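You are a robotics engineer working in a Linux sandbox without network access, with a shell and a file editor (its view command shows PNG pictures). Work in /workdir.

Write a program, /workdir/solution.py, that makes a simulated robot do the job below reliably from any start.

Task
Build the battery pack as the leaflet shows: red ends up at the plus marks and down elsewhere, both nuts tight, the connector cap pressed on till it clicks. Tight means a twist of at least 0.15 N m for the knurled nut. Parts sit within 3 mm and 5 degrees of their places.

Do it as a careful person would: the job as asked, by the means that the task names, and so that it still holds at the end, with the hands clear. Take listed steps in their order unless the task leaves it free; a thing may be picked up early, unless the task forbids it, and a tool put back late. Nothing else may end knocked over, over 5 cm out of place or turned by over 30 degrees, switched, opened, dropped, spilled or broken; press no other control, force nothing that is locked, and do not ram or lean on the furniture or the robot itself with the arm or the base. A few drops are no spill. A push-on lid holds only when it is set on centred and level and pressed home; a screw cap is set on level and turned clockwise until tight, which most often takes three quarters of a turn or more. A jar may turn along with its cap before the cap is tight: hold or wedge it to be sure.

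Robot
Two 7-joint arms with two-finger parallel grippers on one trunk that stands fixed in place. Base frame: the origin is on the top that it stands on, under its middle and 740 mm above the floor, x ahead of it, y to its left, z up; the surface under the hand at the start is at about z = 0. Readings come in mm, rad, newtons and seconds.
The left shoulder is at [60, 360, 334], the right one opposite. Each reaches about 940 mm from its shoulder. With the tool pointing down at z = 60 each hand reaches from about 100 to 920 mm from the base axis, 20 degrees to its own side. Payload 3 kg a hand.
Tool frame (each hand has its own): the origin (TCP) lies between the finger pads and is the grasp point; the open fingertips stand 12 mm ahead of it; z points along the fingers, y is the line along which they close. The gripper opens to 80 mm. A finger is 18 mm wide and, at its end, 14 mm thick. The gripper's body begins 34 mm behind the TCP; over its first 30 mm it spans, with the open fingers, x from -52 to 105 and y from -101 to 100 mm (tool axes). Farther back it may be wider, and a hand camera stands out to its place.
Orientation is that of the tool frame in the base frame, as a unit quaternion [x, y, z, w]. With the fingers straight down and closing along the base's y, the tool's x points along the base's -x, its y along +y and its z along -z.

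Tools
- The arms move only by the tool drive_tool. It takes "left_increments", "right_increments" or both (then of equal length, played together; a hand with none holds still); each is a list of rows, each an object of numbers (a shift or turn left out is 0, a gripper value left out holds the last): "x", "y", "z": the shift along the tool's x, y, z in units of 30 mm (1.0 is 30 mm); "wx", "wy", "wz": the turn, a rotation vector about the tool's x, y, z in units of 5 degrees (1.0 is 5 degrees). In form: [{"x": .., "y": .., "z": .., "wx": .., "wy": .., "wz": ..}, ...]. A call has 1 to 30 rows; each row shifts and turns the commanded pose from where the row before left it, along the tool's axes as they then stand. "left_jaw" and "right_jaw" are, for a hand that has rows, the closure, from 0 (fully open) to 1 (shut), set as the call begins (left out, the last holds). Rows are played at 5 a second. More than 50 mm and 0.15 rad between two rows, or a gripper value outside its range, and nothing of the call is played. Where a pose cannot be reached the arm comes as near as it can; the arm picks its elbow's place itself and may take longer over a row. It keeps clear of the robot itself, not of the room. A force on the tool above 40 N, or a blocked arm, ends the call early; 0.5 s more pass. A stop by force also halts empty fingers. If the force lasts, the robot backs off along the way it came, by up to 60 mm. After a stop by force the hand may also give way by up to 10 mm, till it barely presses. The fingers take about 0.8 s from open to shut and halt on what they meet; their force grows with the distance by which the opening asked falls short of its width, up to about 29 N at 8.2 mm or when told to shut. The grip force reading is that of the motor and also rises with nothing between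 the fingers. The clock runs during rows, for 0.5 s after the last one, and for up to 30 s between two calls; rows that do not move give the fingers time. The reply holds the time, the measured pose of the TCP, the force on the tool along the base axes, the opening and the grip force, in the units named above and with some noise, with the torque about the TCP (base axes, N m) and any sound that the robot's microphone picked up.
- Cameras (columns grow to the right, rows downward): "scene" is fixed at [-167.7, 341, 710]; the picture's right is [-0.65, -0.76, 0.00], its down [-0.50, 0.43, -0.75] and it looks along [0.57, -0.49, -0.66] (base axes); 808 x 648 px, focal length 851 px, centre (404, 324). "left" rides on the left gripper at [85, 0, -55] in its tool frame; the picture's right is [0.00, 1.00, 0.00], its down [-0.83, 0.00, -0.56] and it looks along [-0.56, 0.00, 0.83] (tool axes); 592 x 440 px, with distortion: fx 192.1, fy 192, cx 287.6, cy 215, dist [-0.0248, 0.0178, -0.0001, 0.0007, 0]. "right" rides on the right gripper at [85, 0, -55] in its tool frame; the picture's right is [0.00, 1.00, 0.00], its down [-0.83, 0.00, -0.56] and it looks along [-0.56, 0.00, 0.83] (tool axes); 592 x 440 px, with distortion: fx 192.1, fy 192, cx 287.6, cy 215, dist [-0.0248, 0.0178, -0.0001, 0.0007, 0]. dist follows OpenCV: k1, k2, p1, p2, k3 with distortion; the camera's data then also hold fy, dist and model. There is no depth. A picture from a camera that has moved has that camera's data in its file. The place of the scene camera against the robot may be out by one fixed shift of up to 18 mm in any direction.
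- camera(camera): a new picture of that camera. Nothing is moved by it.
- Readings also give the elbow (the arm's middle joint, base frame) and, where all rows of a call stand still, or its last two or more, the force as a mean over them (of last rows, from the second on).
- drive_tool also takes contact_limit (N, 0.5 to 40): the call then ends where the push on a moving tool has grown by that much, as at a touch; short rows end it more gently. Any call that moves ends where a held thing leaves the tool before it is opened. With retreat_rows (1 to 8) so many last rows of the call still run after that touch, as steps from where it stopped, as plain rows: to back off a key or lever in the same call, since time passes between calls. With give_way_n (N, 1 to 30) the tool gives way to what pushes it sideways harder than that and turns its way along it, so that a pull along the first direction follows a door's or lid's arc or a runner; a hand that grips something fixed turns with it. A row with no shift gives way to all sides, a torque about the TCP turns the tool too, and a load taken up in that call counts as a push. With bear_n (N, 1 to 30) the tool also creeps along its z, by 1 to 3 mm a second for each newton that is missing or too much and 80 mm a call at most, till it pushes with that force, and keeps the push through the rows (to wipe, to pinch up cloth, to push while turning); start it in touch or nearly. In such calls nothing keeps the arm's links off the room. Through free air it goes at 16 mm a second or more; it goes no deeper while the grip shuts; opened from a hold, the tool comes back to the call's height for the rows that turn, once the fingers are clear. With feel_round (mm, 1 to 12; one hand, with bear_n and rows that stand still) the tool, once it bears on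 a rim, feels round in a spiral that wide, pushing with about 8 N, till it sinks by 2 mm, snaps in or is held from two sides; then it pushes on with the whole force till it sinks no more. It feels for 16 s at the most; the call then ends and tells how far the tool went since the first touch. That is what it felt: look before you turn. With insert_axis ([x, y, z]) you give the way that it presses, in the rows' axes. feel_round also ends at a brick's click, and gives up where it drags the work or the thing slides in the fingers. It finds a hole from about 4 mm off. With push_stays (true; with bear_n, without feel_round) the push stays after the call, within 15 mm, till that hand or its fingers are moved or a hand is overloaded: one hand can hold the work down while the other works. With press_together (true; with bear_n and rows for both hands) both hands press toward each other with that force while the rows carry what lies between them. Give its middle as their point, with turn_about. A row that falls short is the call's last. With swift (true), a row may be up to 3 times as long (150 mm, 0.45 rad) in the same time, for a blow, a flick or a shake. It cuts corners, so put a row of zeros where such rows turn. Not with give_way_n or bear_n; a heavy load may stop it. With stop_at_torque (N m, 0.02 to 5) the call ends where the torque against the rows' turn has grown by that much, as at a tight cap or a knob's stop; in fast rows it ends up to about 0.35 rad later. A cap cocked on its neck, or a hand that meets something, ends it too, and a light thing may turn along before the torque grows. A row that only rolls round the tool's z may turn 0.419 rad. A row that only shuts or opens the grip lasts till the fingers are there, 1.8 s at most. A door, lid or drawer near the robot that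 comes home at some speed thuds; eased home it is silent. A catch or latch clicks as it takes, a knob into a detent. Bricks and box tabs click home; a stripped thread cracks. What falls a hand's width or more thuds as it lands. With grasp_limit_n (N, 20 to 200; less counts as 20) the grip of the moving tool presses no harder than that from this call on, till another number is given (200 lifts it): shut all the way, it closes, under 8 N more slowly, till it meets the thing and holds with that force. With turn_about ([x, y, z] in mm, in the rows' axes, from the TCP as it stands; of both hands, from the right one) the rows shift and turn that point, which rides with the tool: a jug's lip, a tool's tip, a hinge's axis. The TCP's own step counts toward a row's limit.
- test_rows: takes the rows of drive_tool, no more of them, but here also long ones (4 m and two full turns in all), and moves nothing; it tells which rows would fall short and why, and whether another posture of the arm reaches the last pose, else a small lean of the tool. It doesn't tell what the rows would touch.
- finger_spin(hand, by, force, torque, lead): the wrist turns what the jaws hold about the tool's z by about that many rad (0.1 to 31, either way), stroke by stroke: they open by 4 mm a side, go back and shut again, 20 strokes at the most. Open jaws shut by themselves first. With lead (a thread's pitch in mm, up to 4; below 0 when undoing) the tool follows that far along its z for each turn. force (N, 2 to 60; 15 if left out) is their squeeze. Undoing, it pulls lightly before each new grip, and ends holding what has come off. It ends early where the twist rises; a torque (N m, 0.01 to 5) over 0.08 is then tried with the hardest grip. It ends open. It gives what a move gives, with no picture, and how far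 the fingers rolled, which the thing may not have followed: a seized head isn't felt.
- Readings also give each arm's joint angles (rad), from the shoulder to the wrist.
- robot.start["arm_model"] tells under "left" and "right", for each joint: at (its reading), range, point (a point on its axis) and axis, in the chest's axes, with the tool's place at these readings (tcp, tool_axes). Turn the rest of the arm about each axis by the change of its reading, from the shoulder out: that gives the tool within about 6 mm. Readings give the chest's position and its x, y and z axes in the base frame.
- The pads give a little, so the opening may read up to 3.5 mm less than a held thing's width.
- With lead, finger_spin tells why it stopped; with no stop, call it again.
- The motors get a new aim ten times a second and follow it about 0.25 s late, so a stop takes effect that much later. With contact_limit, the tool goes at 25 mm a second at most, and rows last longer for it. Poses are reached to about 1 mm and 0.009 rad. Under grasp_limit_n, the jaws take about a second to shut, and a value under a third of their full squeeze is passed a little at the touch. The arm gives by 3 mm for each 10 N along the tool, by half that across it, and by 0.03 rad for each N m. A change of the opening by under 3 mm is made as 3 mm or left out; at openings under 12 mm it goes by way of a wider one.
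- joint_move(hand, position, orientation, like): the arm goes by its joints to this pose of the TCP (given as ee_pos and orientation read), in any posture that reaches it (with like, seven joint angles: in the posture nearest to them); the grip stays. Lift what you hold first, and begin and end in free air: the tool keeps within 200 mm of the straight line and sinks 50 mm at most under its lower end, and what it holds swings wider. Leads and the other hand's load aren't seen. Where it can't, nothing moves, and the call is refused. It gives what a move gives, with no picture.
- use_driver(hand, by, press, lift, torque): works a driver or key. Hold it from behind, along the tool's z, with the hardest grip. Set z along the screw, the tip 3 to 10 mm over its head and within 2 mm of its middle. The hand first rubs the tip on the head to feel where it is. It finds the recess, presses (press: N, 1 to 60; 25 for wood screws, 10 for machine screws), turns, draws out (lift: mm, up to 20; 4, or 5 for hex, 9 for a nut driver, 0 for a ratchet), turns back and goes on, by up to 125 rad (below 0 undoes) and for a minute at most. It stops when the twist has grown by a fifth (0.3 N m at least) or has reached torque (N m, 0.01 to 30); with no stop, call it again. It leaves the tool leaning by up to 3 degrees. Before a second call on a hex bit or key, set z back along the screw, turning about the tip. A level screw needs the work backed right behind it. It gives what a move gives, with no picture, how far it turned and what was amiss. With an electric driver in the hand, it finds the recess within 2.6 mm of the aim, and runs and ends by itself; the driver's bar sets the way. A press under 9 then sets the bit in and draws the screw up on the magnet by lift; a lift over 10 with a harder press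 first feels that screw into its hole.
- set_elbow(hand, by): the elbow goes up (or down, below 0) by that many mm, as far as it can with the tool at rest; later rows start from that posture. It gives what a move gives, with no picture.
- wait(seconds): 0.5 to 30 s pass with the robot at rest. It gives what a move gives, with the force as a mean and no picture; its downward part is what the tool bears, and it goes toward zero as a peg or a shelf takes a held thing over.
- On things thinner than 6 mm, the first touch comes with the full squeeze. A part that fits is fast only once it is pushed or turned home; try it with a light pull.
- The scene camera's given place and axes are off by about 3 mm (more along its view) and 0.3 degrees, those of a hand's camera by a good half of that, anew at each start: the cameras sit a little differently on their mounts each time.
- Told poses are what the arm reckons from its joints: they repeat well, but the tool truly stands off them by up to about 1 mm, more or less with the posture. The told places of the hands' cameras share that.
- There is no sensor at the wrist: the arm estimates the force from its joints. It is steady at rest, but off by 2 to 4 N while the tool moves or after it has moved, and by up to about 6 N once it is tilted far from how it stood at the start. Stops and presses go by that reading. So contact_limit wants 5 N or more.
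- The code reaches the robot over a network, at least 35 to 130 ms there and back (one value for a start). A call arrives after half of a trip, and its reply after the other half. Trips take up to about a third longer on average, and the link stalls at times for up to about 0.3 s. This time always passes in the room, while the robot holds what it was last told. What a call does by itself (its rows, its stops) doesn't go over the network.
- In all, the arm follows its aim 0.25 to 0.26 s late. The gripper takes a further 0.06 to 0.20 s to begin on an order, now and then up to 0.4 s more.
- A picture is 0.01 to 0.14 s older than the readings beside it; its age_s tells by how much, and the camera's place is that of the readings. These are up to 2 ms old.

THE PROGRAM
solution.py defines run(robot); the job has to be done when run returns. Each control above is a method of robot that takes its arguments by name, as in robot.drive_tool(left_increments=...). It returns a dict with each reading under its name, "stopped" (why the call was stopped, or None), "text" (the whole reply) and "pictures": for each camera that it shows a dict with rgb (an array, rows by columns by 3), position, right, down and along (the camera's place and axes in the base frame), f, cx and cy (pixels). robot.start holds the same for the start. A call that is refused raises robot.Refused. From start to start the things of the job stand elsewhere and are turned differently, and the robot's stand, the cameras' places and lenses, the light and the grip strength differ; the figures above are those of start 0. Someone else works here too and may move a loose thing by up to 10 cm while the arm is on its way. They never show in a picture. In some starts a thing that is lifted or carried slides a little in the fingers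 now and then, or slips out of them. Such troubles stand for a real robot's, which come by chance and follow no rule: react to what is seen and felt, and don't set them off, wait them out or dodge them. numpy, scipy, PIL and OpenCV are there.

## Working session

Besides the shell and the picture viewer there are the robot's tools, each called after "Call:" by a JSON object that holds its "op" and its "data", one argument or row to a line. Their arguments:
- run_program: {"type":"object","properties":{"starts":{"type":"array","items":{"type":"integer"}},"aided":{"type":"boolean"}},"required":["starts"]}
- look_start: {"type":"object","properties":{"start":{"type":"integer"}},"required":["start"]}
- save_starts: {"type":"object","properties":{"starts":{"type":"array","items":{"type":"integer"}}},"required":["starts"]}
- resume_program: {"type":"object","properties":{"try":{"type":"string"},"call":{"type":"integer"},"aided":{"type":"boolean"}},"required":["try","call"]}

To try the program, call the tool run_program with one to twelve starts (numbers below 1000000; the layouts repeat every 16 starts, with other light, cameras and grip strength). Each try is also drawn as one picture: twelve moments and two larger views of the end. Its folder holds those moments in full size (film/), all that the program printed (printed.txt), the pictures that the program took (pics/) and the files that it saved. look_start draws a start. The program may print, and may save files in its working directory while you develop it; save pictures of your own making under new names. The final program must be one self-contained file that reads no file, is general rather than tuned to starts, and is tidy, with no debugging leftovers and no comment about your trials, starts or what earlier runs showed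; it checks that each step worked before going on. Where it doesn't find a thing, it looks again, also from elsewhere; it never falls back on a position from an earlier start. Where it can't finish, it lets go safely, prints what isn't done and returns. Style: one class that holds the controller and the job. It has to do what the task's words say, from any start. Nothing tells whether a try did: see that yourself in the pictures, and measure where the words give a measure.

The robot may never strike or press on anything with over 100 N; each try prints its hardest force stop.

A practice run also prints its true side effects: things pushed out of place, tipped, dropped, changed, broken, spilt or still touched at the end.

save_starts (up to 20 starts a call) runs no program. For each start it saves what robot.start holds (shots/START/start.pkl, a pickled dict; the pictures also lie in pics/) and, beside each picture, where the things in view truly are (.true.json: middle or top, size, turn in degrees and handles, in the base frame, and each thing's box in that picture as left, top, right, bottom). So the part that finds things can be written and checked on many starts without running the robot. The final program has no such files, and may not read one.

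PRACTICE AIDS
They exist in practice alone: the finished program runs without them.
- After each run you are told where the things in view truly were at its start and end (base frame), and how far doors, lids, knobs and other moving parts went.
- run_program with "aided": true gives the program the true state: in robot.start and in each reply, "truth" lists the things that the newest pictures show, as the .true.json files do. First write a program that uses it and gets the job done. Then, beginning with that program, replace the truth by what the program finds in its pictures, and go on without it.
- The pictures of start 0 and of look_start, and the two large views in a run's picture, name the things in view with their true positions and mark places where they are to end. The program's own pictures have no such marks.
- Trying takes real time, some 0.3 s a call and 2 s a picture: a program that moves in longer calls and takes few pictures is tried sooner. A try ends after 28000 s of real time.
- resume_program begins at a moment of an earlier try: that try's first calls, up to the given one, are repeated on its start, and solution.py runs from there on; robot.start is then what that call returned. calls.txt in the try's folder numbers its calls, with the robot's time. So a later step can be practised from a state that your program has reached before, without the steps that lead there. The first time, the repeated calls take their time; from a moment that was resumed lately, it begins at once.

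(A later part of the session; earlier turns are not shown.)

View /workdir/runs/027_start14/film.png

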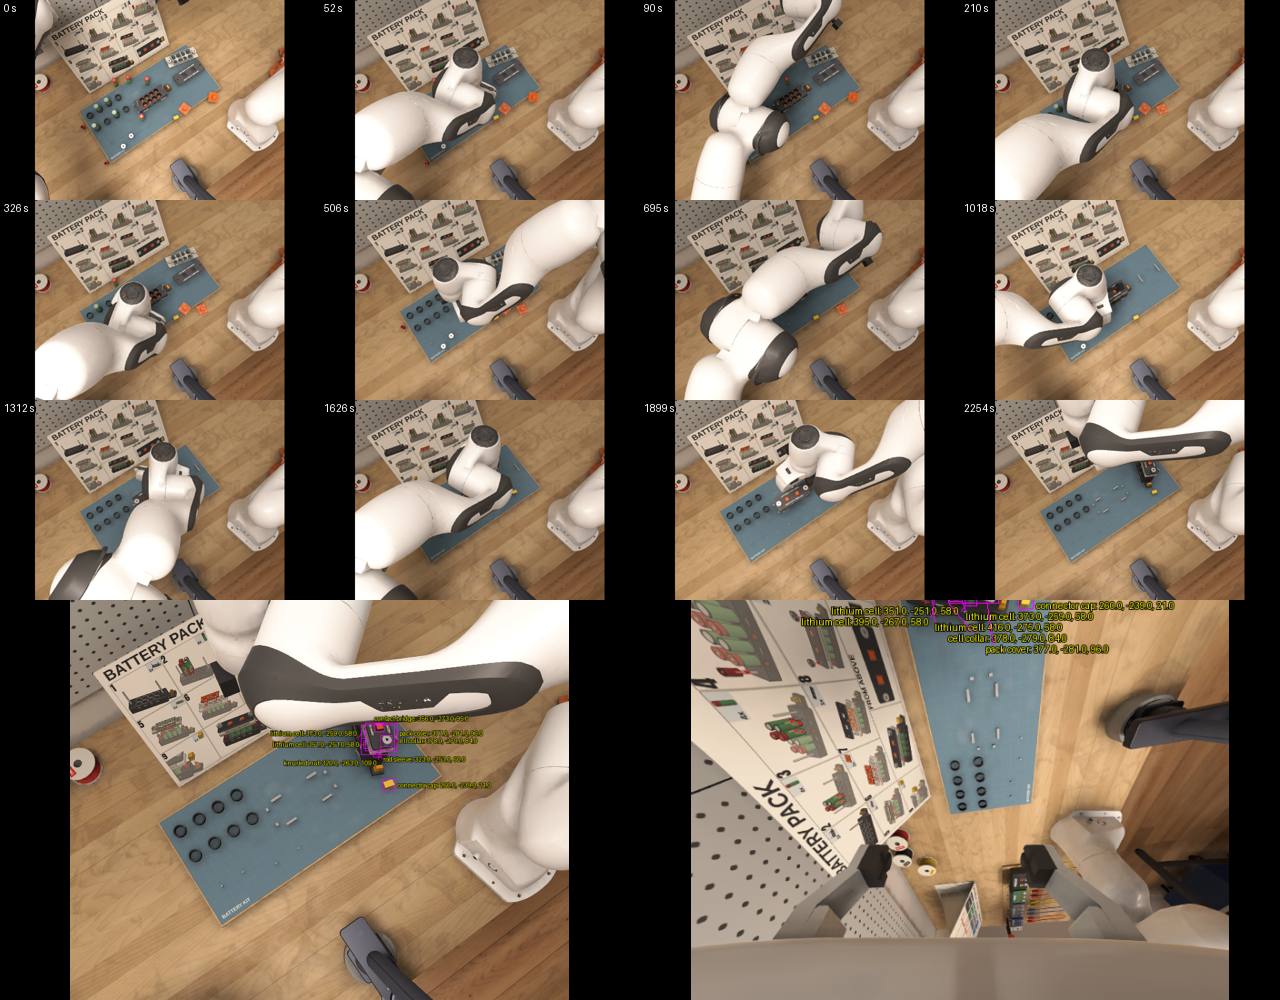

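```bash
cd /workdir; wc -l src/*.py; cat src/a_geometry.py src/b_vision.py
```

```text
  199 src/a_geometry.py
  233 src/b_vision.py
  356 src/c_finding.py
  356 src/d_planning.py
  674 src/e_job.py
 1818 total
"""Builds the battery pack of the leaflet from loose parts, by the two hand cameras and by touch.

Lengths are in mm and forces in N. A pose is a 4 x 4 matrix in the robot's base frame.
"""
import re
import time
from itertools import chain, islice, product
from types import SimpleNamespace

import cv2
import numpy as np
from scipy import ndimage
from scipy.spatial.transform import Rotation

MAT, WOOD, GREY, GREEN, RED, ORANGE, YELLOW, HIDDEN = range(8)
UP = np.array([0., 0., 1.])
DOWN = np.diag([-1., 1., -1.])
MAT_TOP = 14.
BASE_TOP = 40.5


# ---------------------------------------------------------------- poses

def turn(axes, degrees):
    """Rotation about the named axes, each as the ones before have left it."""
    return Rotation.from_euler(axes.upper(), degrees, degrees=True).as_matrix()


def pose(position=(0, 0, 0), axes=np.eye(3)):
    matrix = np.eye(4)
    matrix[:3, :3], matrix[:3, 3] = axes, position
    return matrix


def shifted(matrix, by):
    return pose(by) @ matrix


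def nudged(matrix, twist):
    """The pose shifted by twist[:3] and turned about its own origin by the rotation vector twist[3:]."""
    return pose(matrix[:3, 3] + twist[:3], Rotation.from_rotvec(twist[3:]).as_matrix() @ matrix[:3, :3])


def carry(matrix, points):
    return np.asarray(points, float) @ matrix[:3, :3].T + matrix[:3, 3]


def unit(vectors):
    return vectors / np.maximum(np.linalg.norm(vectors, axis=-1, keepdims=True), 1e-9)


def lattice(*ranges):
    return np.array(list(product(*ranges)), float)


def apart(first, second):
    """How far two poses differ, with a degree counted as 0.6 mm."""
    turned = Rotation.from_matrix(first[:3, :3].T @ second[:3, :3]).magnitude()
    return max(np.linalg.norm((first - second)[:3, 3]), 34 * turned)


def swing(start, end):
    """The smallest rotation that takes one direction into another."""
    return Rotation.align_vectors([end], [start])[0].as_matrix()


# ---------------------------------------------------------------- shapes

def circle(centre, radius):
    """Points and tangents along a level circle."""
    angle = np.linspace(0, 2 * np.pi, int(np.clip(2.5 * radius, 10, 24)), endpoint=False)
    outward = np.c_[np.cos(angle), np.sin(angle), 0 * angle]
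    return np.c_[centre + radius * outward, np.cross(UP, outward)]


def line(start, end):
    """Points and tangents along a straight edge, short of its corners."""
    along = np.subtract(end, start)
    count = int(np.clip(np.linalg.norm(along) / 3, 2, 14))
    share = np.linspace(.18, .82, count)[:, None]
    return np.c_[start + share * along, np.tile(unit(along), (count, 1))]


def oblong(centre, half_x, half_y):
    corners = centre + np.array([[-1, -1, 0], [1, -1, 0], [1, 1, 0], [-1, 1, 0]]) * [half_x, half_y, 0]
    return np.vstack([line(corners[i - 1], corners[i]) for i in range(4)])


def prism(middle, low, high, normals, reach, rim, colour):
    """An upright convex solid: its bounding planes, its corners and points on its skin."""
    middle = np.array([*middle, 0.])
    planes = np.vstack([np.c_[normals, reach + normals @ middle], [0, 0, 1, high], [0, 0, -1, -low]])
    corners = np.vstack([middle + rim + z * UP for z in (low, high)])
    skin = [middle + .6 * rim + z * UP for z in (low, high)]
    skin += [middle + normals * reach[:, None] + (low + share * (high - low)) * UP for share in (.3, .7)]
    return SimpleNamespace(middle=middle, low=low, high=high, planes=planes, corners=corners,
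                           skin=np.vstack(skin), colour=colour, radius=None)


def block(middle, half_x, half_y, low, high, colour):
    normals = np.array([[1., 0, 0], [-1, 0, 0], [0, 1, 0], [0, -1, 0]])
    solid = prism(middle, low, high, normals, np.array([half_x, half_x, half_y, half_y]),
                  lattice((-half_x, half_x), (-half_y, half_y), (0,)), colour)
    solid.edges = np.vstack([oblong(solid.middle + z * UP, half_x, half_y) for z in (low, high)]
                            + [line(solid.corners[i], solid.corners[i + 4]) for i in range(4)])
    return solid


def drum(middle, radius, low, high, colour):
    angle = np.radians(np.arange(0, 360, 22.5))
    normals = np.c_[np.cos(angle), np.sin(angle), 0 * angle]
    solid = prism(middle, low, high, normals, np.full(len(angle), radius), radius * normals, colour)
    solid.radius = radius
    solid.edges = np.vstack([circle(solid.middle + z * UP, radius) for z in (low, high)])
    return solid


def shape(solids, marks=()):
    """A part's model: convex solids, and marks such as the rims of holes."""
    corners = np.vstack([s.corners for s in solids])
    return SimpleNamespace(solids=solids, edges=np.vstack([s.edges for s in solids] + list(marks)), corners=corners,
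                           radius=np.linalg.norm(corners, axis=1).max())


WELLS = lattice((-34.5, -11.5, 11.5, 34.5), (-11.5, 11.5))
RODS = lattice((-60, 60), (0,))
POCKETS = lattice((-23, 23), (0,))
PLUG = np.array([88., 0.])

SHAPES = {
    'cell': shape([drum((0, 0), 9, -32.5, 22.5, GREEN), drum((0, 0), 9, 22.5, 32.5, RED)]),
    'sleeve': shape([drum((0, 0), 6.25, -14.3, 14.3, RED)]),
    'nut': shape([drum((0, 0), 9.8, -3, 7, GREY), drum((0, 0), 6.3, -7, -3, GREY)],
                 [circle(z * UP, 2.4) for z in (-7, 7)]),
    'cap': shape([block((0, 0), 6.75, 10.5, -7.5, 7.5, YELLOW)]),
    'bridge': shape([block((0, 0), 20.8, 20.8, -7.5, -3.4, ORANGE), block((0, 0), 6.7, 6.7, -3.4, 7.2, ORANGE)]),
    'collar': shape([block((0, 0), 70, 26, -10, -2, GREY), block((0, 0), 46.5, 23.2, -2, 9.2, GREY)]
                    + [drum(rod, 8, -2, 10, GREY) for rod in RODS],
                    [circle((*rod, 10), 2.8) for rod in RODS] + [oblong((*p, 9.2), 22, 21.8) for p in POCKETS]),
    'cover': shape([block((0, 0), 70, 26, -3, 3, GREY)],
                   [circle((*rod, 3), 2.8) for rod in RODS] + [oblong((*p, 3), 8.5, 8.5) for p in POCKETS]),
    'base': shape([block((0, 0), 70, 26, -26, 0, GREY), block(PLUG, 4, 8, -10, -2.5, YELLOW),
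                   block((85, 0), 15, 14, -26, -16, GREY)] + [drum(rod, 2.5, 0, 63.5, GREY) for rod in RODS],
                  [circle((*well, 0), 9.45) for well in WELLS]),
    'mat': shape([block((0, 0), 278, 128, -MAT_TOP, 0, MAT)]),
    'holders': shape([drum(ring, 13, 0, 10, GREY) for ring in lattice((-248, -202, -156, -110), (22, 84))]
                     + [drum(peg, 2.5, 0, 8, GREY) for peg in ((-235, -62), (-185, -62), (-120, -85), (-65, -85))]
                     + [block((rail, 4), 3, 21, 0, 8, GREY) for rail in (159, 249)]),
    'leaflet': shape([block((0, 154), 210, 149, -2, 0, GREY)]),
}
ROUND = ('cell', 'sleeve', 'nut')
PLATES = ('collar', 'cover')


def crossing(planes, start, direction):
    """Where the rays start + t * direction enter and leave a convex solid."""
    rate = direction @ planes[:, :3].T
    rate = np.where(np.abs(rate) < 1e-9, 1e-9, rate)
    t = (planes[:, 3] - start @ planes[:, :3].T) / rate
    return np.where(rate < 0, t, -np.inf).max(-1), np.where(rate > 0, t, np.inf).min(-1)


def in_sight(eye, points, things):
    """Which of the points none of the things hides from the eye."""
    free = np.ones(len(points), bool)
    for thing in things:
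        back = np.linalg.inv(thing.pose)
        start = carry(back, eye)
        rays = carry(back, points) - start
        if not (np.linalg.norm(np.cross(unit(rays), start), axis=1) < SHAPES[thing.kind].radius).any():
            continue
        for solid in SHAPES[thing.kind].solids:
            enter, leave = crossing(solid.planes - [0, 0, 0, .3], start, rays)
            free &= (enter > leave) | (enter > 1) | (leave < 0)
    return free


def thing_at(kind, matrix):
    return SimpleNamespace(kind=kind, pose=matrix, resting=True, views=[], checked=False, unclear=False, moves=0)


# ---------------------------------------------------------------- the hand

def finger_points(width, side):
    rows = []
    for z in (12, 6, 0, -6, -14, -22, -30):
        half, inner, outer = (np.interp(z, (-22, -6), ends) for ends in ((10.5, 9), (6, 0), (26, 14)))
        rows.append(lattice(np.linspace(-half, half, 4), side * (width / 2 + np.linspace(inner, outer, 3)), (z,)))
    return np.vstack(rows)


HAND_POINTS = np.vstack(
    [lattice(np.linspace(-20, 20, 7), np.linspace(-100, 100, 31), (-34,)),
     lattice((-22, 22), np.linspace(-100, 100, 25), (-45, -56, -67, -78, -90)),
     lattice((-52, -45, -37, -30), np.linspace(-16, 16, 5), (-38,)),
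     lattice((-52, -37), np.linspace(-16, 16, 5), (-48, -58, -68, -78))]
    + [lattice((x,), (-12, -4, 4, 12), (z,)) for x, z in
       ((97, -45), (103, -54), (108, -63), (97, -72), (86, -80), (85, -53), (73, -62), (58, -71), (43, -80))]
    + [circle(z * UP, radius)[:, :3] for z, radius in ((-70, 35), (-107, 44), (-130, 48), (-155, 55), (-190, 55))])


# ---------------------------------------------------------------- pictures

# Typical colours, as the logarithms of red and of blue over green.
HUES = np.array([(MAT, -.17, .07), (WOOD, .21, -.31), (WOOD, .28, -.42), (GREY, .04, -.05), (GREY, .07, -.12),
                 (GREEN, -.27, -.32), (RED, .48, -.06), (RED, 1., -.2), (RED, 1.3, -.5), (ORANGE, .5, -.42),
                 (ORANGE, .75, -.75), (YELLOW, .18, -.66), (YELLOW, .28, -1.), (GREEN, -.4, -.6)])
# The classes that a colour is seen in, with what its blurred rim turns into.
SHADES = {GREY: (GREY,), GREEN: (GREEN, YELLOW), RED: (RED, ORANGE), ORANGE: (ORANGE, RED), YELLOW: (YELLOW,)}


def colours_of(image):
    """The colour class of each pixel, with the white balance taken from the mat and the table."""
    smooth = np.log(cv2.GaussianBlur(image, (0, 0), .8) + 4)
    chroma = smooth[..., [0, 2]] - smooth[..., 1:2]

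    def nearest(values):
        return (values @ HUES[:, 1:].T - (HUES[:, 1:] ** 2).sum(1) / 2).argmax(-1)

    sample = chroma[:260:6, ::6].reshape(-1, 2)
    cast = np.zeros(2)
    for _ in range(4):
        index = nearest(sample - cast)
        floor = index < 3
        if floor.sum() > 200:
            cast = np.median(sample[floor] - HUES[np.minimum(index[floor], 1), 1:], axis=0)
    colours = HUES[nearest(chroma - cast), 0].astype(np.uint8)
    near_mat, near_wood = (ndimage.maximum_filter(colours == floor, 5) for floor in (MAT, WOOD))
    colours[(colours == GREY) & near_mat & near_wood] = MAT  # the two blur into grey at the mat's edge
    return colours


def project(view, points):
    local = (points - view.pose[:3, 3]) @ view.pose[:3, :3]
    depth = np.maximum(local[..., 2], 1e-3)
    x, y = np.clip(local[..., 0] / depth, -4, 4), np.clip(local[..., 1] / depth, -4, 4)
    k1, k2, p1, p2, k3 = view.dist
    r = x * x + y * y
    gain = 1 + r * (k1 + r * (k2 + r * k3))
    bent = np.stack([x * gain + 2 * p1 * x * y + p2 * (r + 2 * x * x),
                     y * gain + p1 * (r + 2 * y * y) + 2 * p2 * x * y], -1)
    return bent * view.focal + view.centre


def look_up(image, pixels, outside):
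    column, row = np.rint(pixels).astype(int).T
    inside = (column >= 2) & (column < image.shape[1] - 2) & (row >= 2) & (row < image.shape[0] - 2)
    return np.where(inside, image[row * inside, column * inside], outside)


def paint(view, image, points, value, margin):
    """Fills the outline that the points have in the view."""
    outline = cv2.convexHull(np.rint(project(view, points)).astype(np.int32))
    cv2.fillConvexPoly(image, outline, value)
    cv2.polylines(image, [outline], True, value, margin)


def make_view(picture, hand, mount, tool, width, moment):
    """A picture with its camera's corrected pose, and its colours with the hand itself blanked out."""
    image = picture['rgb'].astype(np.float32)
    axes = np.c_[picture['right'], picture['down'], picture['along']]
    told = pose(picture['position'], Rotation.from_matrix(axes).as_matrix())
    view = SimpleNamespace(hand=hand, time=moment, pose=told @ mount, image=cv2.GaussianBlur(image, (0, 0), .5),
                           colours=colours_of(image), gaps={}, dist=picture['dist'],
                           focal=np.array([picture['f'], picture['fy']]),
                           centre=np.array([picture['cx'], picture['cy']]) - .5)
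    for side in (-1, 1):
        finger = finger_points(width, side)
        for piece in (finger[finger[:, 2] >= -6], finger[finger[:, 2] <= -6]):
            paint(view, view.colours, carry(tool, piece), HIDDEN, 5)
    view.colours[int(project(view, carry(tool, (20, 0, -34)))[1]) - 6:] = HIDDEN
    return view


# ---------------------------------------------------------------- fitting models to edges

def visible_edges(view, thing, others):
    """Points and tangents of the thing's edges and outlines that the view can see."""
    eye = view.pose[:3, 3]
    model = SHAPES[thing.kind]
    edges = [model.edges]
    for solid in model.solids:
        if solid.radius:
            to_eye = (carry(np.linalg.inv(thing.pose), eye) - solid.middle) * [1, 1, 0]
            cosine = min(1, solid.radius / max(np.linalg.norm(to_eye), 1e-6))
            for side in (-1, 1):
                foot = solid.middle + solid.radius * turn('z', side * np.degrees(np.arccos(cosine))) @ unit(to_eye)
                edges.append(line(foot + solid.low * UP, foot + solid.high * UP))
    edges = np.vstack(edges)
    points, tangents = carry(thing.pose, edges[:, :3]), edges[:, 3:] @ thing.pose[:3, :3].T
    seen = look_up(view.colours, project(view, points), HIDDEN) != HIDDEN
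    seen[seen] = in_sight(eye, points[seen], [thing, *others])
    return points[seen], tangents[seen]


def match_edges(view, points, tangents, reach):
    """Looks across each edge for the picture's own.

    Gives how many pixels away it lies, how plain it is, and how that distance answers a shift of the point.
    """
    pixels = project(view, points)
    slopes = (project(view, points[:, None] + .1 * np.eye(3)) - pixels[:, None]) / .1
    along = unit(np.einsum('ni,nij->nj', tangents, slopes))
    across = along[:, ::-1] * [1, -1]
    steps = np.arange(-reach - 1, reach + 1.01, .25)
    profile = 0
    for aside in (-1, 0, 1):
        grid = ((pixels + aside * along)[:, None] + steps[:, None] * across[:, None]).astype(np.float32)
        profile = profile + cv2.remap(view.image, grid, None, cv2.INTER_CUBIC) / 3
    change = np.linalg.norm(profile[:, 4:] - profile[:, :-4], axis=2)
    change /= np.linalg.norm(profile, axis=2).mean(1, keepdims=True) + 60
    before, here, after, steps = change[:, :-2], change[:, 1:-1], change[:, 2:], steps[3:-3]
    peaks = here * ((here > before) & (here >= after))
    best = np.arange(len(points)), np.argmax(peaks * np.exp(-.5 * (steps / reach) ** 2), 1)
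    bend = np.minimum(before[best] - 2 * here[best] + after[best], -1e-9)
    offset = steps[best[1]] + np.clip((before[best] - after[best]) / bend / 8, -.25, .25)
    return offset, np.clip(peaks[best] / .1, 0, 1), np.einsum('nij,nj->ni', slopes, across)


def edge_equations(view, thing, others, reach):
    """Points on the thing's edges with their weighted pull toward the picture's edges."""
    points, tangents = visible_edges(view, thing, others)
    if not len(points):
        return points, points, np.zeros(0)
    offset, plain, slope = match_edges(view, points, tangents, reach)
    weight = plain * np.clip(1 - (offset / reach) ** 2, 0, 1) / np.sqrt(1 + (2.5 * offset / reach) ** 2) / .5
    return points, slope * weight[:, None], offset * weight


def outline_equations(view, thing, reach):
    """Points of the thing with their weighted pull back into the patch that has its colours."""
    model = SHAPES[thing.kind]
    if thing.kind not in view.gaps:
        foreign = ~np.isin(view.colours, [HIDDEN] + [shade for s in model.solids for shade in SHADES[s.colour]])
        gap = cv2.distanceTransform(foreign.astype(np.uint8), cv2.DIST_L2, 3)
        view.gaps[thing.kind] = np.minimum(8 * gap, 255).astype(np.uint8)
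    points = carry(thing.pose, model.edges[:, :3])
    pixels = project(view, points[:, None] + .5 * np.eye(4, 3, -1))
    gap = ndimage.map_coordinates(view.gaps[thing.kind], pixels.T[::-1], float, order=1).T / 8
    weight = (gap[:, 0] > .3) / (1 + (gap[:, 0] / reach) ** 2)
    return points, (gap[:, 1:] - gap[:, :1]) / .5 * weight[:, None], -gap[:, 0] * weight


def twist_rows(points, slopes, frame):
    """How the equations answer a shift along and a turn about the axes of a frame."""
    return np.c_[slopes @ frame[:3, :3], np.cross(points - frame[:3, 3], slopes) @ frame[:3, :3]]


def spread(shift, degrees):
    return np.r_[shift, np.radians(degrees)]


RESTING = spread((5, 5, .01), (.02, .02, 15))
TUMBLED = spread((5, 5, 5), (15, 15, 15))
COARSE = (10, 10, 8, 6, 5, 4, 3, 3)


def fit(thing, views, freedom, others=(), axes=np.eye(3), coarse=(), fine=(3, 2, 2, 1.5, 1.5)):
    """The thing moved to where it matches the views, within its freedom along and about the axes.

    The coarse steps go by its colour's outline and the fine ones by its edges; each has a reach in pixels.
    """
    thing, start = thing_at(thing.kind, thing.pose), thing.pose[:3, :3]
    moved = np.zeros(6)
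    for index, reach in enumerate((*coarse, *fine)):
        normal, pull = np.diag(freedom ** -2.), -moved / freedom ** 2
        for view in views:
            points, slopes, offsets = (outline_equations(view, thing, reach) if index < len(coarse)
                                       else edge_equations(view, thing, others, reach))
            rows = twist_rows(points, slopes, pose(thing.pose[:3, 3], axes))
            normal, pull = normal + rows.T @ rows, pull + rows.T @ offsets
        step = np.linalg.solve(normal, pull)
        moved += step
        thing.pose = nudged(thing.pose, np.r_[axes @ step[:3], axes @ step[3:]])
    if thing.kind in ROUND:  # a spin about its own axis doesn't show
        thing.pose[:3, :3] = swing(start[:, 2], thing.pose[:3, 2]) @ start
    thing.edges, thing.colour = agreement(thing, views, others)
    return thing


def swept(thing, views, others, reach):
    """The thing shifted over the floor to where the pictures change most across its edges."""
    shifts = lattice(*[np.linspace(-reach, reach, 19)] * 2, (0,))
    total = np.zeros(len(shifts))
    for view in views:
        points, tangents = visible_edges(view, thing, others)
        if len(points):
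            across = unit(project(view, points + .1 * tangents) - project(view, points))[:, ::-1] * [1.3, -1.3]
            pixels = project(view, points + shifts[:, None])
            first, second = (cv2.remap(view.image, (pixels + side * across).astype(np.float32), None, cv2.INTER_LINEAR)
                             for side in (-1, 1))
            change = np.linalg.norm(first - second, axis=2) / (np.linalg.norm(first + second, axis=2) / 2 + 60)
            total += np.minimum(change, .2).sum(1)
    return thing_at(thing.kind, shifted(thing.pose, shifts[total.argmax()]))


def agreement(thing, views, others):
    """The shares of the thing's visible edges that are found in the views, and of its skin that has its colour."""
    edges, skin = [np.zeros(3 * len(views) + 1)], [np.zeros(len(views) + 1)]
    for view in views:
        points, tangents = visible_edges(view, thing, others)
        if len(points):
            offset, plain, _ = match_edges(view, points, tangents, 1.5)
            edges.append(plain * np.exp(-(offset / .9) ** 2))
        for solid in SHAPES[thing.kind].solids:
            points = carry(thing.pose, solid.skin)
            found = look_up(view.colours, project(view, points), HIDDEN)
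            seen = (found != HIDDEN) & ((found != GREY) | (solid.colour in (GREY, ORANGE)))
            if thing.kind == 'nut':  # its sides mirror the floor
                seen &= points[:, 2] > thing.pose[2, 3] + 4
            seen &= in_sight(view.pose[:3, 3], points, [thing, *others])
            skin.append(np.isin(found[seen], SHADES[solid.colour]))
    return np.hstack(edges).mean(), np.hstack(skin).mean()


def calibrate(base, views):
    """Refines the base's pose and the camera's mount together, and the views with them. Gives the mount's change."""
    freedom = np.r_[spread((9, 9, .5), (.1, .1, 5)), spread((1.5, 1.5, 2.5), (.25, .25, .25))]
    moved, mount = np.zeros(12), pose()
    for reach in (7, 7, 6, 6, 5, 5, 4, 4, 3, 3, 2, 2, 1.5, 1.5):
        normal, pull = np.diag(freedom ** -2.), -moved / freedom ** 2
        for view in views:
            points, slopes, offsets = edge_equations(view, base, (), reach)
            rows = np.c_[twist_rows(points, slopes, pose(base.pose[:3, 3])), -twist_rows(points, slopes, view.pose)]
            normal, pull = normal + rows.T @ rows / 9, pull + rows.T @ offsets / 9
        step = np.linalg.solve(normal, pull)
        moved += step
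        base.pose, change = nudged(base.pose, step[:6]), nudged(pose(), step[6:])
        mount = mount @ change
        for view in views:
            view.pose = view.pose @ change
    return mount
```

```bash
cd /workdir; cat src/c_finding.py
```

```text
# ---------------------------------------------------------------- finding things

AREA = np.array([(40., -640.), (720., 560.)])
VOXEL = 3.
POSTS = ((60, 360, 96), (60, -360, 96), (0, 0, 60))  # the robot's own columns and mast: x, y and radius
KINDS = {'cell': (GREEN, 8), 'bridge': (ORANGE, 2), 'sleeve': (RED, 2), 'cap': (YELLOW, 1),
         'collar': (GREY, 1), 'cover': (GREY, 1), 'nut': (GREY, 2)}  # main colour and number
STANCES = {'cell': ((0, 0, 1), (0, 0, -1), (1, 0, 0)), 'sleeve': ((0, 0, 1), (1, 0, 0)),
           'nut': ((0, 0, 1), (0, 0, -1), (1, 0, 0)), 'cap': ((0, 0, 1), (0, 1, 0)),
           'bridge': ((0, 0, 1),), 'collar': ((0, 0, 1),), 'cover': ((0, 0, 1),)}  # own axes that can point up


def ground(step):
    """Points of the table's plane over the working area, as rows (x) by columns (y)."""
    x, y = np.meshgrid(*(np.arange(*ends, step) for ends in AREA.T), indexing='ij')
    return np.stack([x, y, 0 * x], -1)


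def colour_at(view, points):
    return look_up(view.colours, project(view, points), HIDDEN)


def share_of(views, height, colours):
    """For each spot of a level plane, the share of the views that see it in one of the colours."""
    spots = ground(2)
    seen = np.array([colour_at(view, spots.reshape(-1, 3) + height * UP) for view in views])
    share = np.isin(seen, colours).sum(0) / np.maximum((seen != HIDDEN).sum(0), 1)
    return share.reshape(spots.shape[:2]).astype(np.float32)


def best_oblong(share, half, rim, yaws):
    """Where an oblong is best filled, with its rim (-x, +x, -y, +y) left empty: the score and a level pose."""
    size = int(np.hypot(*half) + max(rim)) // 2
    offsets = 2 * lattice(*[range(-size, size + 1)] * 2, (0,))
    best = (-np.inf, None)
    for yaw in yaws:
        x, y, _ = (offsets @ turn('z', yaw)).T
        inner = (np.abs(x) <= half[0]) & (np.abs(y) <= half[1])
        outer = ((x > -half[0] - rim[0]) & (x < half[0] + rim[1])
                 & (y > -half[1] - rim[2]) & (y < half[1] + rim[3]) & ~inner)
        kernel = (inner / inner.sum() - outer / outer.sum()).reshape(2 * size + 1, -1).astype(np.float32)
        _, fill, _, (column, row) = cv2.minMaxLoc(cv2.filter2D(share, -1, kernel, borderType=cv2.BORDER_CONSTANT))
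        if fill > best[0]:
            best = (fill, pose((*(AREA[0] + (2 * row, 2 * column)), 0), turn('z', yaw)))
    return best


def find_base(views):
    """The pack's base, which stands in the middle of the mat with its connector toward one end."""
    share = share_of(views, MAT_TOP, [MAT])
    yaws = range(0, 180, 6)
    for around in (np.arange(-4, 4.1, .5), ()):
        fill, middle = best_oblong(share, (275, 125), (12,) * 4, yaws)
        yaws = np.degrees(np.arctan2(middle[1, 0], middle[0, 0])) + np.array(around)
    if fill < .4:
        return None
    ends = [thing_at('base', shifted(middle, BASE_TOP * UP) @ pose(axes=turn('z', yaw))) for yaw in (0, 180)]
    plug = SHAPES['base'].solids[1].skin
    return max(ends, key=lambda base: sum((colour_at(view, carry(base.pose, plug)) == YELLOW).sum() for view in views))


def find_leaflet(views, base):
    """The leaflet, by its lower edge beyond the mat."""
    share = share_of(views, 4, [GREY, GREEN, RED, ORANGE, YELLOW])
    share[ground(2)[..., 0] < base.pose[0, 3] + 120] = 0
    fill, strip = best_oblong(share, (210, 8), (14, 14, 12, 0), np.arange(-102, -77, 1.5))
    if fill < .4:
        return None
    return fit(thing_at('leaflet', strip @ pose((0, -11, 0), turn('x', 60))), views, RESTING, fine=(4, 3, 2, 2))


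def mat_under(base):
    return thing_at('mat', shifted(base.pose, (MAT_TOP - base.pose[2, 3]) * UP))


def inside(thing, points, margin):
    local = carry(np.linalg.inv(thing.pose), points)
    return np.any([(local @ s.planes[:, :3].T - s.planes[:, 3]).max(-1) < margin
                   for s in SHAPES[thing.kind].solids], axis=0)


def floor_at(mat, points, margin=0):
    """The height of the mat or the table under the points."""
    local = np.abs(carry(np.linalg.inv(mat.pose), points)[..., :2])
    return MAT_TOP * (local < SHAPES['mat'].corners.max(0)[:2] + margin).all(-1)


def clearance(part, mat):
    """How far the part's lowest corner is over the floor."""
    corners = carry(part.pose, SHAPES[part.kind].corners)
    return (corners[:, 2] - floor_at(mat, corners, -3)).min()


def depth_in(leaflet, points, margin):
    """How far the points lie behind the leaflet's face, and inside its sides and a margin to them."""
    local = carry(np.linalg.inv(leaflet.pose), points)
    return np.minimum(-local[..., 2], 210 + margin - np.abs(local[..., 0]))


def outline_of(view, things):
    """The pixels that the things cover."""
    covered = np.zeros_like(view.colours)
    for thing in things:
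        for solid in SHAPES[thing.kind].solids:
            corners = carry(thing.pose, solid.corners)
            paint(view, covered, (corners[:, None] + corners).reshape(-1, 3) / 2, 1, 5)
    return covered > 0


def carve(views, mat, leaflet, known):
    """Voxels that few views see through to the floor or the leaflet, with the number of views for each colour.

    What the views show of the known things speaks neither for nor against a voxel.
    """
    spots = ground(VOXEL).reshape(-1, 3)
    spots[:, 2] = floor_at(mat, spots)
    points = (spots + (np.arange(3, 90, VOXEL)[:, None, None] * UP)).reshape(-1, 3).astype(np.float32)
    votes = np.zeros((len(points), 8), np.uint8)
    for view in views:
        colours, sheet, pixels = view.colours.copy(), outline_of(view, [leaflet]), project(view, points)
        colours[sheet & (colours == GREY)] = WOOD
        colours[outline_of(view, known) & (colours > WOOD)] = HIDDEN
        behind = look_up(sheet, pixels, False) & ((points - leaflet.pose[:3, 3]) @ leaflet.pose[:3, 2] < 0)
        votes[np.arange(len(points)), np.where(behind, HIDDEN, look_up(colours, pixels, HIDDEN))] += 1
        keep = votes[:, MAT] + votes[:, WOOD] <= 2
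        points, votes = points[keep], votes[keep]
    keep = votes[:, GREY:HIDDEN].sum(1) >= np.maximum(2, 3 * (votes[:, MAT] + votes[:, WOOD]))
    keep &= depth_in(leaflet, points, 4) < -4
    for x, y, _ in POSTS:
        keep &= np.hypot(points[:, 0] - x, points[:, 1] - y) > 125
    return points[keep].astype(float), votes[keep]


def lumps(points, density):
    """A label for each voxel by the connected lump that it is in; 0 where it has too few neighbours."""
    index = np.rint((points - points.min(0)) / VOXEL).astype(int)
    grid = np.zeros(index.max(0) + 1, np.float32)
    grid[tuple(index.T)] = 1
    return ndimage.label(ndimage.uniform_filter(grid, 3, mode='constant') > density)[0][tuple(index.T)]


def clusters(points, kind):
    """Clouds of voxels of about a part's size, the most fitting first."""
    if not len(points):
        return []
    volume = sum(np.prod(np.ptp(s.corners, axis=0)) for s in SHAPES[kind].solids) / VOXEL ** 3
    labels = lumps(points, .45)
    clouds = []
    for label in np.flatnonzero(np.bincount(labels) > .15 * volume):
        cloud = points[labels == label]
        while label and .15 * volume < len(cloud) < 8 * volume:
            core = cloud[np.argmin(np.linalg.norm(cloud - cloud.mean(0), axis=1))]
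            near = np.linalg.norm(cloud - core, axis=1) < 1.3 * SHAPES[kind].radius
            clouds.append(cloud[near])
            cloud = cloud[~near]
    return sorted((c for c in clouds if len(c) > .15 * volume), key=lambda c: abs(np.log(len(c) / volume)))


def standing(kind, up, yaw, spot):
    """The pose of a part that rests on the spot with one of its own axes up."""
    axes = turn('z', yaw) @ swing(up, UP)
    return pose(spot - UP * (SHAPES[kind].corners @ axes[2]).min(), axes)


def score(thing):
    return thing.edges * (.3 + .7 * thing.colour)


def best_views(views, point, count):
    """The views that show the point from nearest and most steeply."""
    def remoteness(view):
        ray = view.pose[:3, 3] - point
        return np.linalg.norm(ray) / max(unit(ray)[2], .01) ** 2
    return sorted((view for view in views if colour_at(view, point) != HIDDEN), key=remoteness)[:count]


def refit(thing, views, freedom, others, reach=2):
    """The best of several fits that start around the thing's pose."""
    starts = [np.zeros(3), *(reach * sign * axis for axis in thing.pose[:3, :3].T for sign in (-1, 1))]
    fits = [fit(thing_at(thing.kind, shifted(thing.pose, start * (freedom[:3] > 1))), views, freedom, others,
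                fine=(5, 4, 3, 2, 2, 1.5)) for start in starts]
    return max(fits, key=score)


def identify(kind, middle, views, mat, others):
    """The pose of a part near a point that fits the views best: a resting one unless a tumbled one is much better.

    The first of the other things is the leaflet, whose drawings are no parts.
    """
    def roughly(start, freedom):
        if kind == 'nut':  # it mirrors its surroundings, so its colour is no guide
            return fit(swept(thing_at(kind, start), views[:4], others, 9), views[:4], freedom, others, fine=(4, 3, 2))
        return fit(thing_at(kind, start), views[:4], freedom, others, coarse=COARSE, fine=(3, 2))

    yaws = {'cell': range(0, 360, 45), 'nut': range(0, 360, 24), 'bridge': (0, 30, 60)}.get(kind, range(0, 180, 45))
    poses = [standing(kind, up, yaw, middle * [1, 1, 0] + level * UP)
             for level in {float(floor_at(mat, middle, margin)) for margin in (-6, 6)} for up in STANCES[kind]
             for yaw in (yaws if kind not in ROUND or not up[2] else (0,))]
    found = []
    for freedom, merit in ((RESTING, 1), (TUMBLED, .85)):
        rough = sorted((roughly(start, freedom) for start in poses), key=score)
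        for guess in rough[-2:]:
            part = fit(guess, views, freedom, others)
            if guess is rough[-1] and kind != 'nut':
                part = refit(part, views, freedom, others, SHAPES[kind].radius / 6)
            part.resting = freedom is RESTING
            height, corners = clearance(part, mat), carry(part.pose, SHAPES[kind].corners)
            borne = any(inside(other, corners, 3).any() for other in others[1:])
            strayed = max(0, np.linalg.norm(part.pose[:3, 3] - middle) - SHAPES[kind].radius)
            strayed += max(0, depth_in(others[0], corners, -40).max() - 3)
            part.edges *= np.exp(-(max(0, -1.5 - height, 0 if borne else height - 22) + strayed) / 4)
            part.pose = shifted(part.pose, max(0, -height) * UP)
            found.append((merit * score(part), part))
        poses = ([pose(middle, guess.pose[:3, :3]) for guess in rough[-3:]]
                 + [pose(middle, rough[-1].pose[:3, :3] @ turn(axis, lean)) for axis in 'xy' for lean in (-25, 25)])
    return max(found, key=lambda pair: pair[0])[1]


def find_plates(kinds, views, mat, others, margin):
    """The collar and the cover, among the grey oblongs of their size."""
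    height = MAT_TOP + 11
    share = share_of(views, height, [GREY])
    share[floor_at(mat, ground(2), margin) == 0] = 0
    for thing in others:
        if thing.kind == 'leaflet':
            share[depth_in(thing, ground(2) + height * UP, 5) > -15] = 0
        else:
            share[inside(thing, ground(2) + height * UP, 3)] = 0
    found = []
    for _ in range(len(kinds) + 2):
        fill, spot = best_oblong(share, (70, 26), (8,) * 4, range(0, 180, 4))
        if fill < .25:
            break
        share[inside(thing_at('cover', spot), ground(2), 3)] = 0
        seen = best_views(views, spot[:3, 3] + height * UP, 5)
        for kind, raised, yaw in product(kinds, (0, 8), (-2, 0, 2)):
            start = spot @ standing(kind, UP, yaw, (floor_at(mat, spot[:3, 3]) + raised) * UP)
            for freedom, merit in ((spread((5, 5, .05), (.02, .02, 5)), 1), (spread((5, 5, 5), (5, 5, 5)), .8)):
                part = fit(thing_at(kind, start), seen, freedom, others, fine=(4, 3, 2, 2, 1.5))
                part.resting = merit == 1
                found.append((merit * score(part), part))
    parts = []
    for merit, part in sorted(found, key=lambda pair: -pair[0]):
        if merit > .3 and all(p.kind != part.kind and not inside(p, part.pose[:3, 3], 10) for p in parts):
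            parts.append(part)
    return parts


def find_parts(views, mat, leaflet, known, wanted, margin):
    """Parts other than the known things on the mat or within a margin of it, no more of a kind than are wanted."""
    points, votes = carve(views, mat, leaflet, known)
    colour = GREY + (votes[:, GREY:HIDDEN] * [1, 1.5, 1.5, 1.5, 1.5]).argmax(1)
    colour[floor_at(mat, points, margin) == 0] = HIDDEN
    parts = []
    for kind, (own_colour, _) in KINDS.items():
        others = [leaflet, *known, *parts]
        if kind == PLATES[0] and any(wanted[k] for k in PLATES):
            parts += find_plates([k for k in PLATES if wanted[k]], views, mat, others, margin)
        if kind in PLATES or not wanted[kind]:
            continue
        free = points[colour == own_colour]
        for thing in others[1:]:
            free = free[~inside(thing, free, 6)]
        found = [identify(kind, cloud.mean(0), best_views(views, cloud.mean(0), 7), mat, others)
                 for cloud in clusters(free, kind)[:wanted[kind] + 4]]
        found = sorted((p for p in found if score(p) > .25), key=score, reverse=True)
        parts += [p for i, p in enumerate(found)
                  if not any(inside(q, p.pose[:3, 3], 3) for q in found[:i] + others)][:wanted[kind]]
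    return parts


def find_clutter(views, mat, leaflet, known):
    """Points of whatever else stands on the mat and the table."""
    points, votes = carve(views, mat, leaflet, [leaflet, *known])
    points = points[(votes[:, GREY:HIDDEN].sum(1) >= 4) | (floor_at(mat, points, 110) == 0)]
    for thing in known:
        points = points[~inside(thing, points, 4)]
    points = points[points[:, 2] - floor_at(mat, points, 6) > 7]
    if not len(points):
        return points
    labels = lumps(points, 0)
    return points[np.isin(labels, labels[points[:, 2] - floor_at(mat, points) < 13])]


def near_place(expected, views, others):
    """The best fit of a part that sits in its place, or higher up and askew."""
    def from_start(start):
        guess = swept(thing_at(expected.kind, start), views, others, 11)
        return fit(guess, views, TUMBLED, others, fine=(5, 4, 3, 2, 2, 1.5))

    travel = HOLDS[expected.kind].travel
    leans = [(0, 0), (15, 0), (-15, 0), (0, 10), (0, -10)]
    fits = [from_start(pose(expected.pose[:3, 3] + rise * UP, expected.pose[:3, :3] @ turn('xy', lean)))
            for rise in np.arange(0, min(travel, 34) + 8, 7) for lean in (leans if rise else leans[:1])]
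    return max(fits, key=lambda part: score(part) * (part.pose[2, 3] > expected.pose[2, 3] - 2))


def vanished(view, part, others):
    """Whether the view shows bare floor, from nearby, where a part should be."""
    points = carry(part.pose, np.vstack([solid.skin for solid in SHAPES[part.kind].solids]))
    found = colour_at(view, points)[in_sight(view.pose[:3, 3], points, [part, *others])]
    return np.linalg.norm((view.pose - part.pose)[:3, 3]) < 330 and (found <= WOOD).sum() > .85 * len(found) + 2


def in_fingers(part, view, tool, others):
    """A held part as the view shows it. One view tells little about distance, so that stays unless it has slid."""
    axes, ray = tool[:3, :3], unit((part.pose - view.pose)[:3, 3])
    sight = np.c_[np.cross(axes[:, 1], ray), axes[:, 1], ray]
    lean = (3 if part.kind in PLATES else .02,) * 3
    firm = fit(part, [view], spread((3, 1, .02), lean), others, sight)
    starts = [thing_at(part.kind, shifted(part.pose, axes @ by)) for by in lattice((-3, 0, 3), (0,), (-3, 0, 3, 6))]
    slid = max((fit(start, [view], spread((3, 1, 3), lean), others, axes) for start in starts), key=score)
    plain = abs((slid.pose - part.pose)[:3, 3] @ sight[:, 0]) > 1.2 and score(slid) > 1.25 * score(firm) + .02
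    return slid if plain else firm


def cap_turned_to_opening(cap, views, others):
    """The cap with its own -z on the long face that shows the opening, or on the one that it stands on.

    A closed face is evenly lit, an open one is not. None if that can't be told from the views.
    """
    spots = lattice(np.linspace(-5.5, 5.5, 7), np.linspace(-8.5, 8.5, 9), (-7.2,))
    trend = np.c_[spots[:, :2], np.ones(len(spots))]
    faces = []
    for quarter in range(4):
        turned = cap.pose @ pose(axes=turn('y', 90 * quarter))
        points, uneven = carry(turned, spots), []
        for view in views:
            ray = view.pose[:3, 3] - turned[:3, 3]
            if (-turned[:3, 2] @ ray > .002 * ray @ ray + 20 and (colour_at(view, points) != HIDDEN).all()
                    and in_sight(view.pose[:3, 3], points, others).all()):
                light = np.log(ndimage.map_coordinates(view.image[..., 1], project(view, points).T[::-1], order=1) + 9)
                uneven.append((light - trend @ np.linalg.lstsq(trend, light)[0]).std())
        faces.append((np.mean(uneven) if uneven else None, turned))
    shown = sorted((face for face in faces if face[0] is not None), key=lambda face: face[0])
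    unseen = [turned for uneven, turned in faces if uneven is None]
    if shown and shown[-1][0] > .11:
        return shown[-1][1]
    return unseen[0] if len(unseen) == 1 else None


def plus_columns(base, views):
    """Which of the four columns of wells have a red plus mark on the base's side; None if that isn't plain."""
    redness = []
    for x in np.unique(WELLS[:, 0]):
        shares = [0]
        for side, view in product((-1, 1), views):
            points = carry(base.pose, lattice(x + np.arange(-4, 5), (26 * side,), np.arange(-13, -5)))
            ray = view.pose[:3, 3] - points.mean(0)
            if side * base.pose[:3, 1] @ unit(ray) > .35 and np.linalg.norm(ray) < 300:
                shares.append(np.isin(colour_at(view, points), SHADES[RED]).mean())
        redness.append(np.mean(shares))
    low, high = np.sort(redness)[1:3]
    return np.array(redness) >= high if high > 2 * low + .02 else None
```

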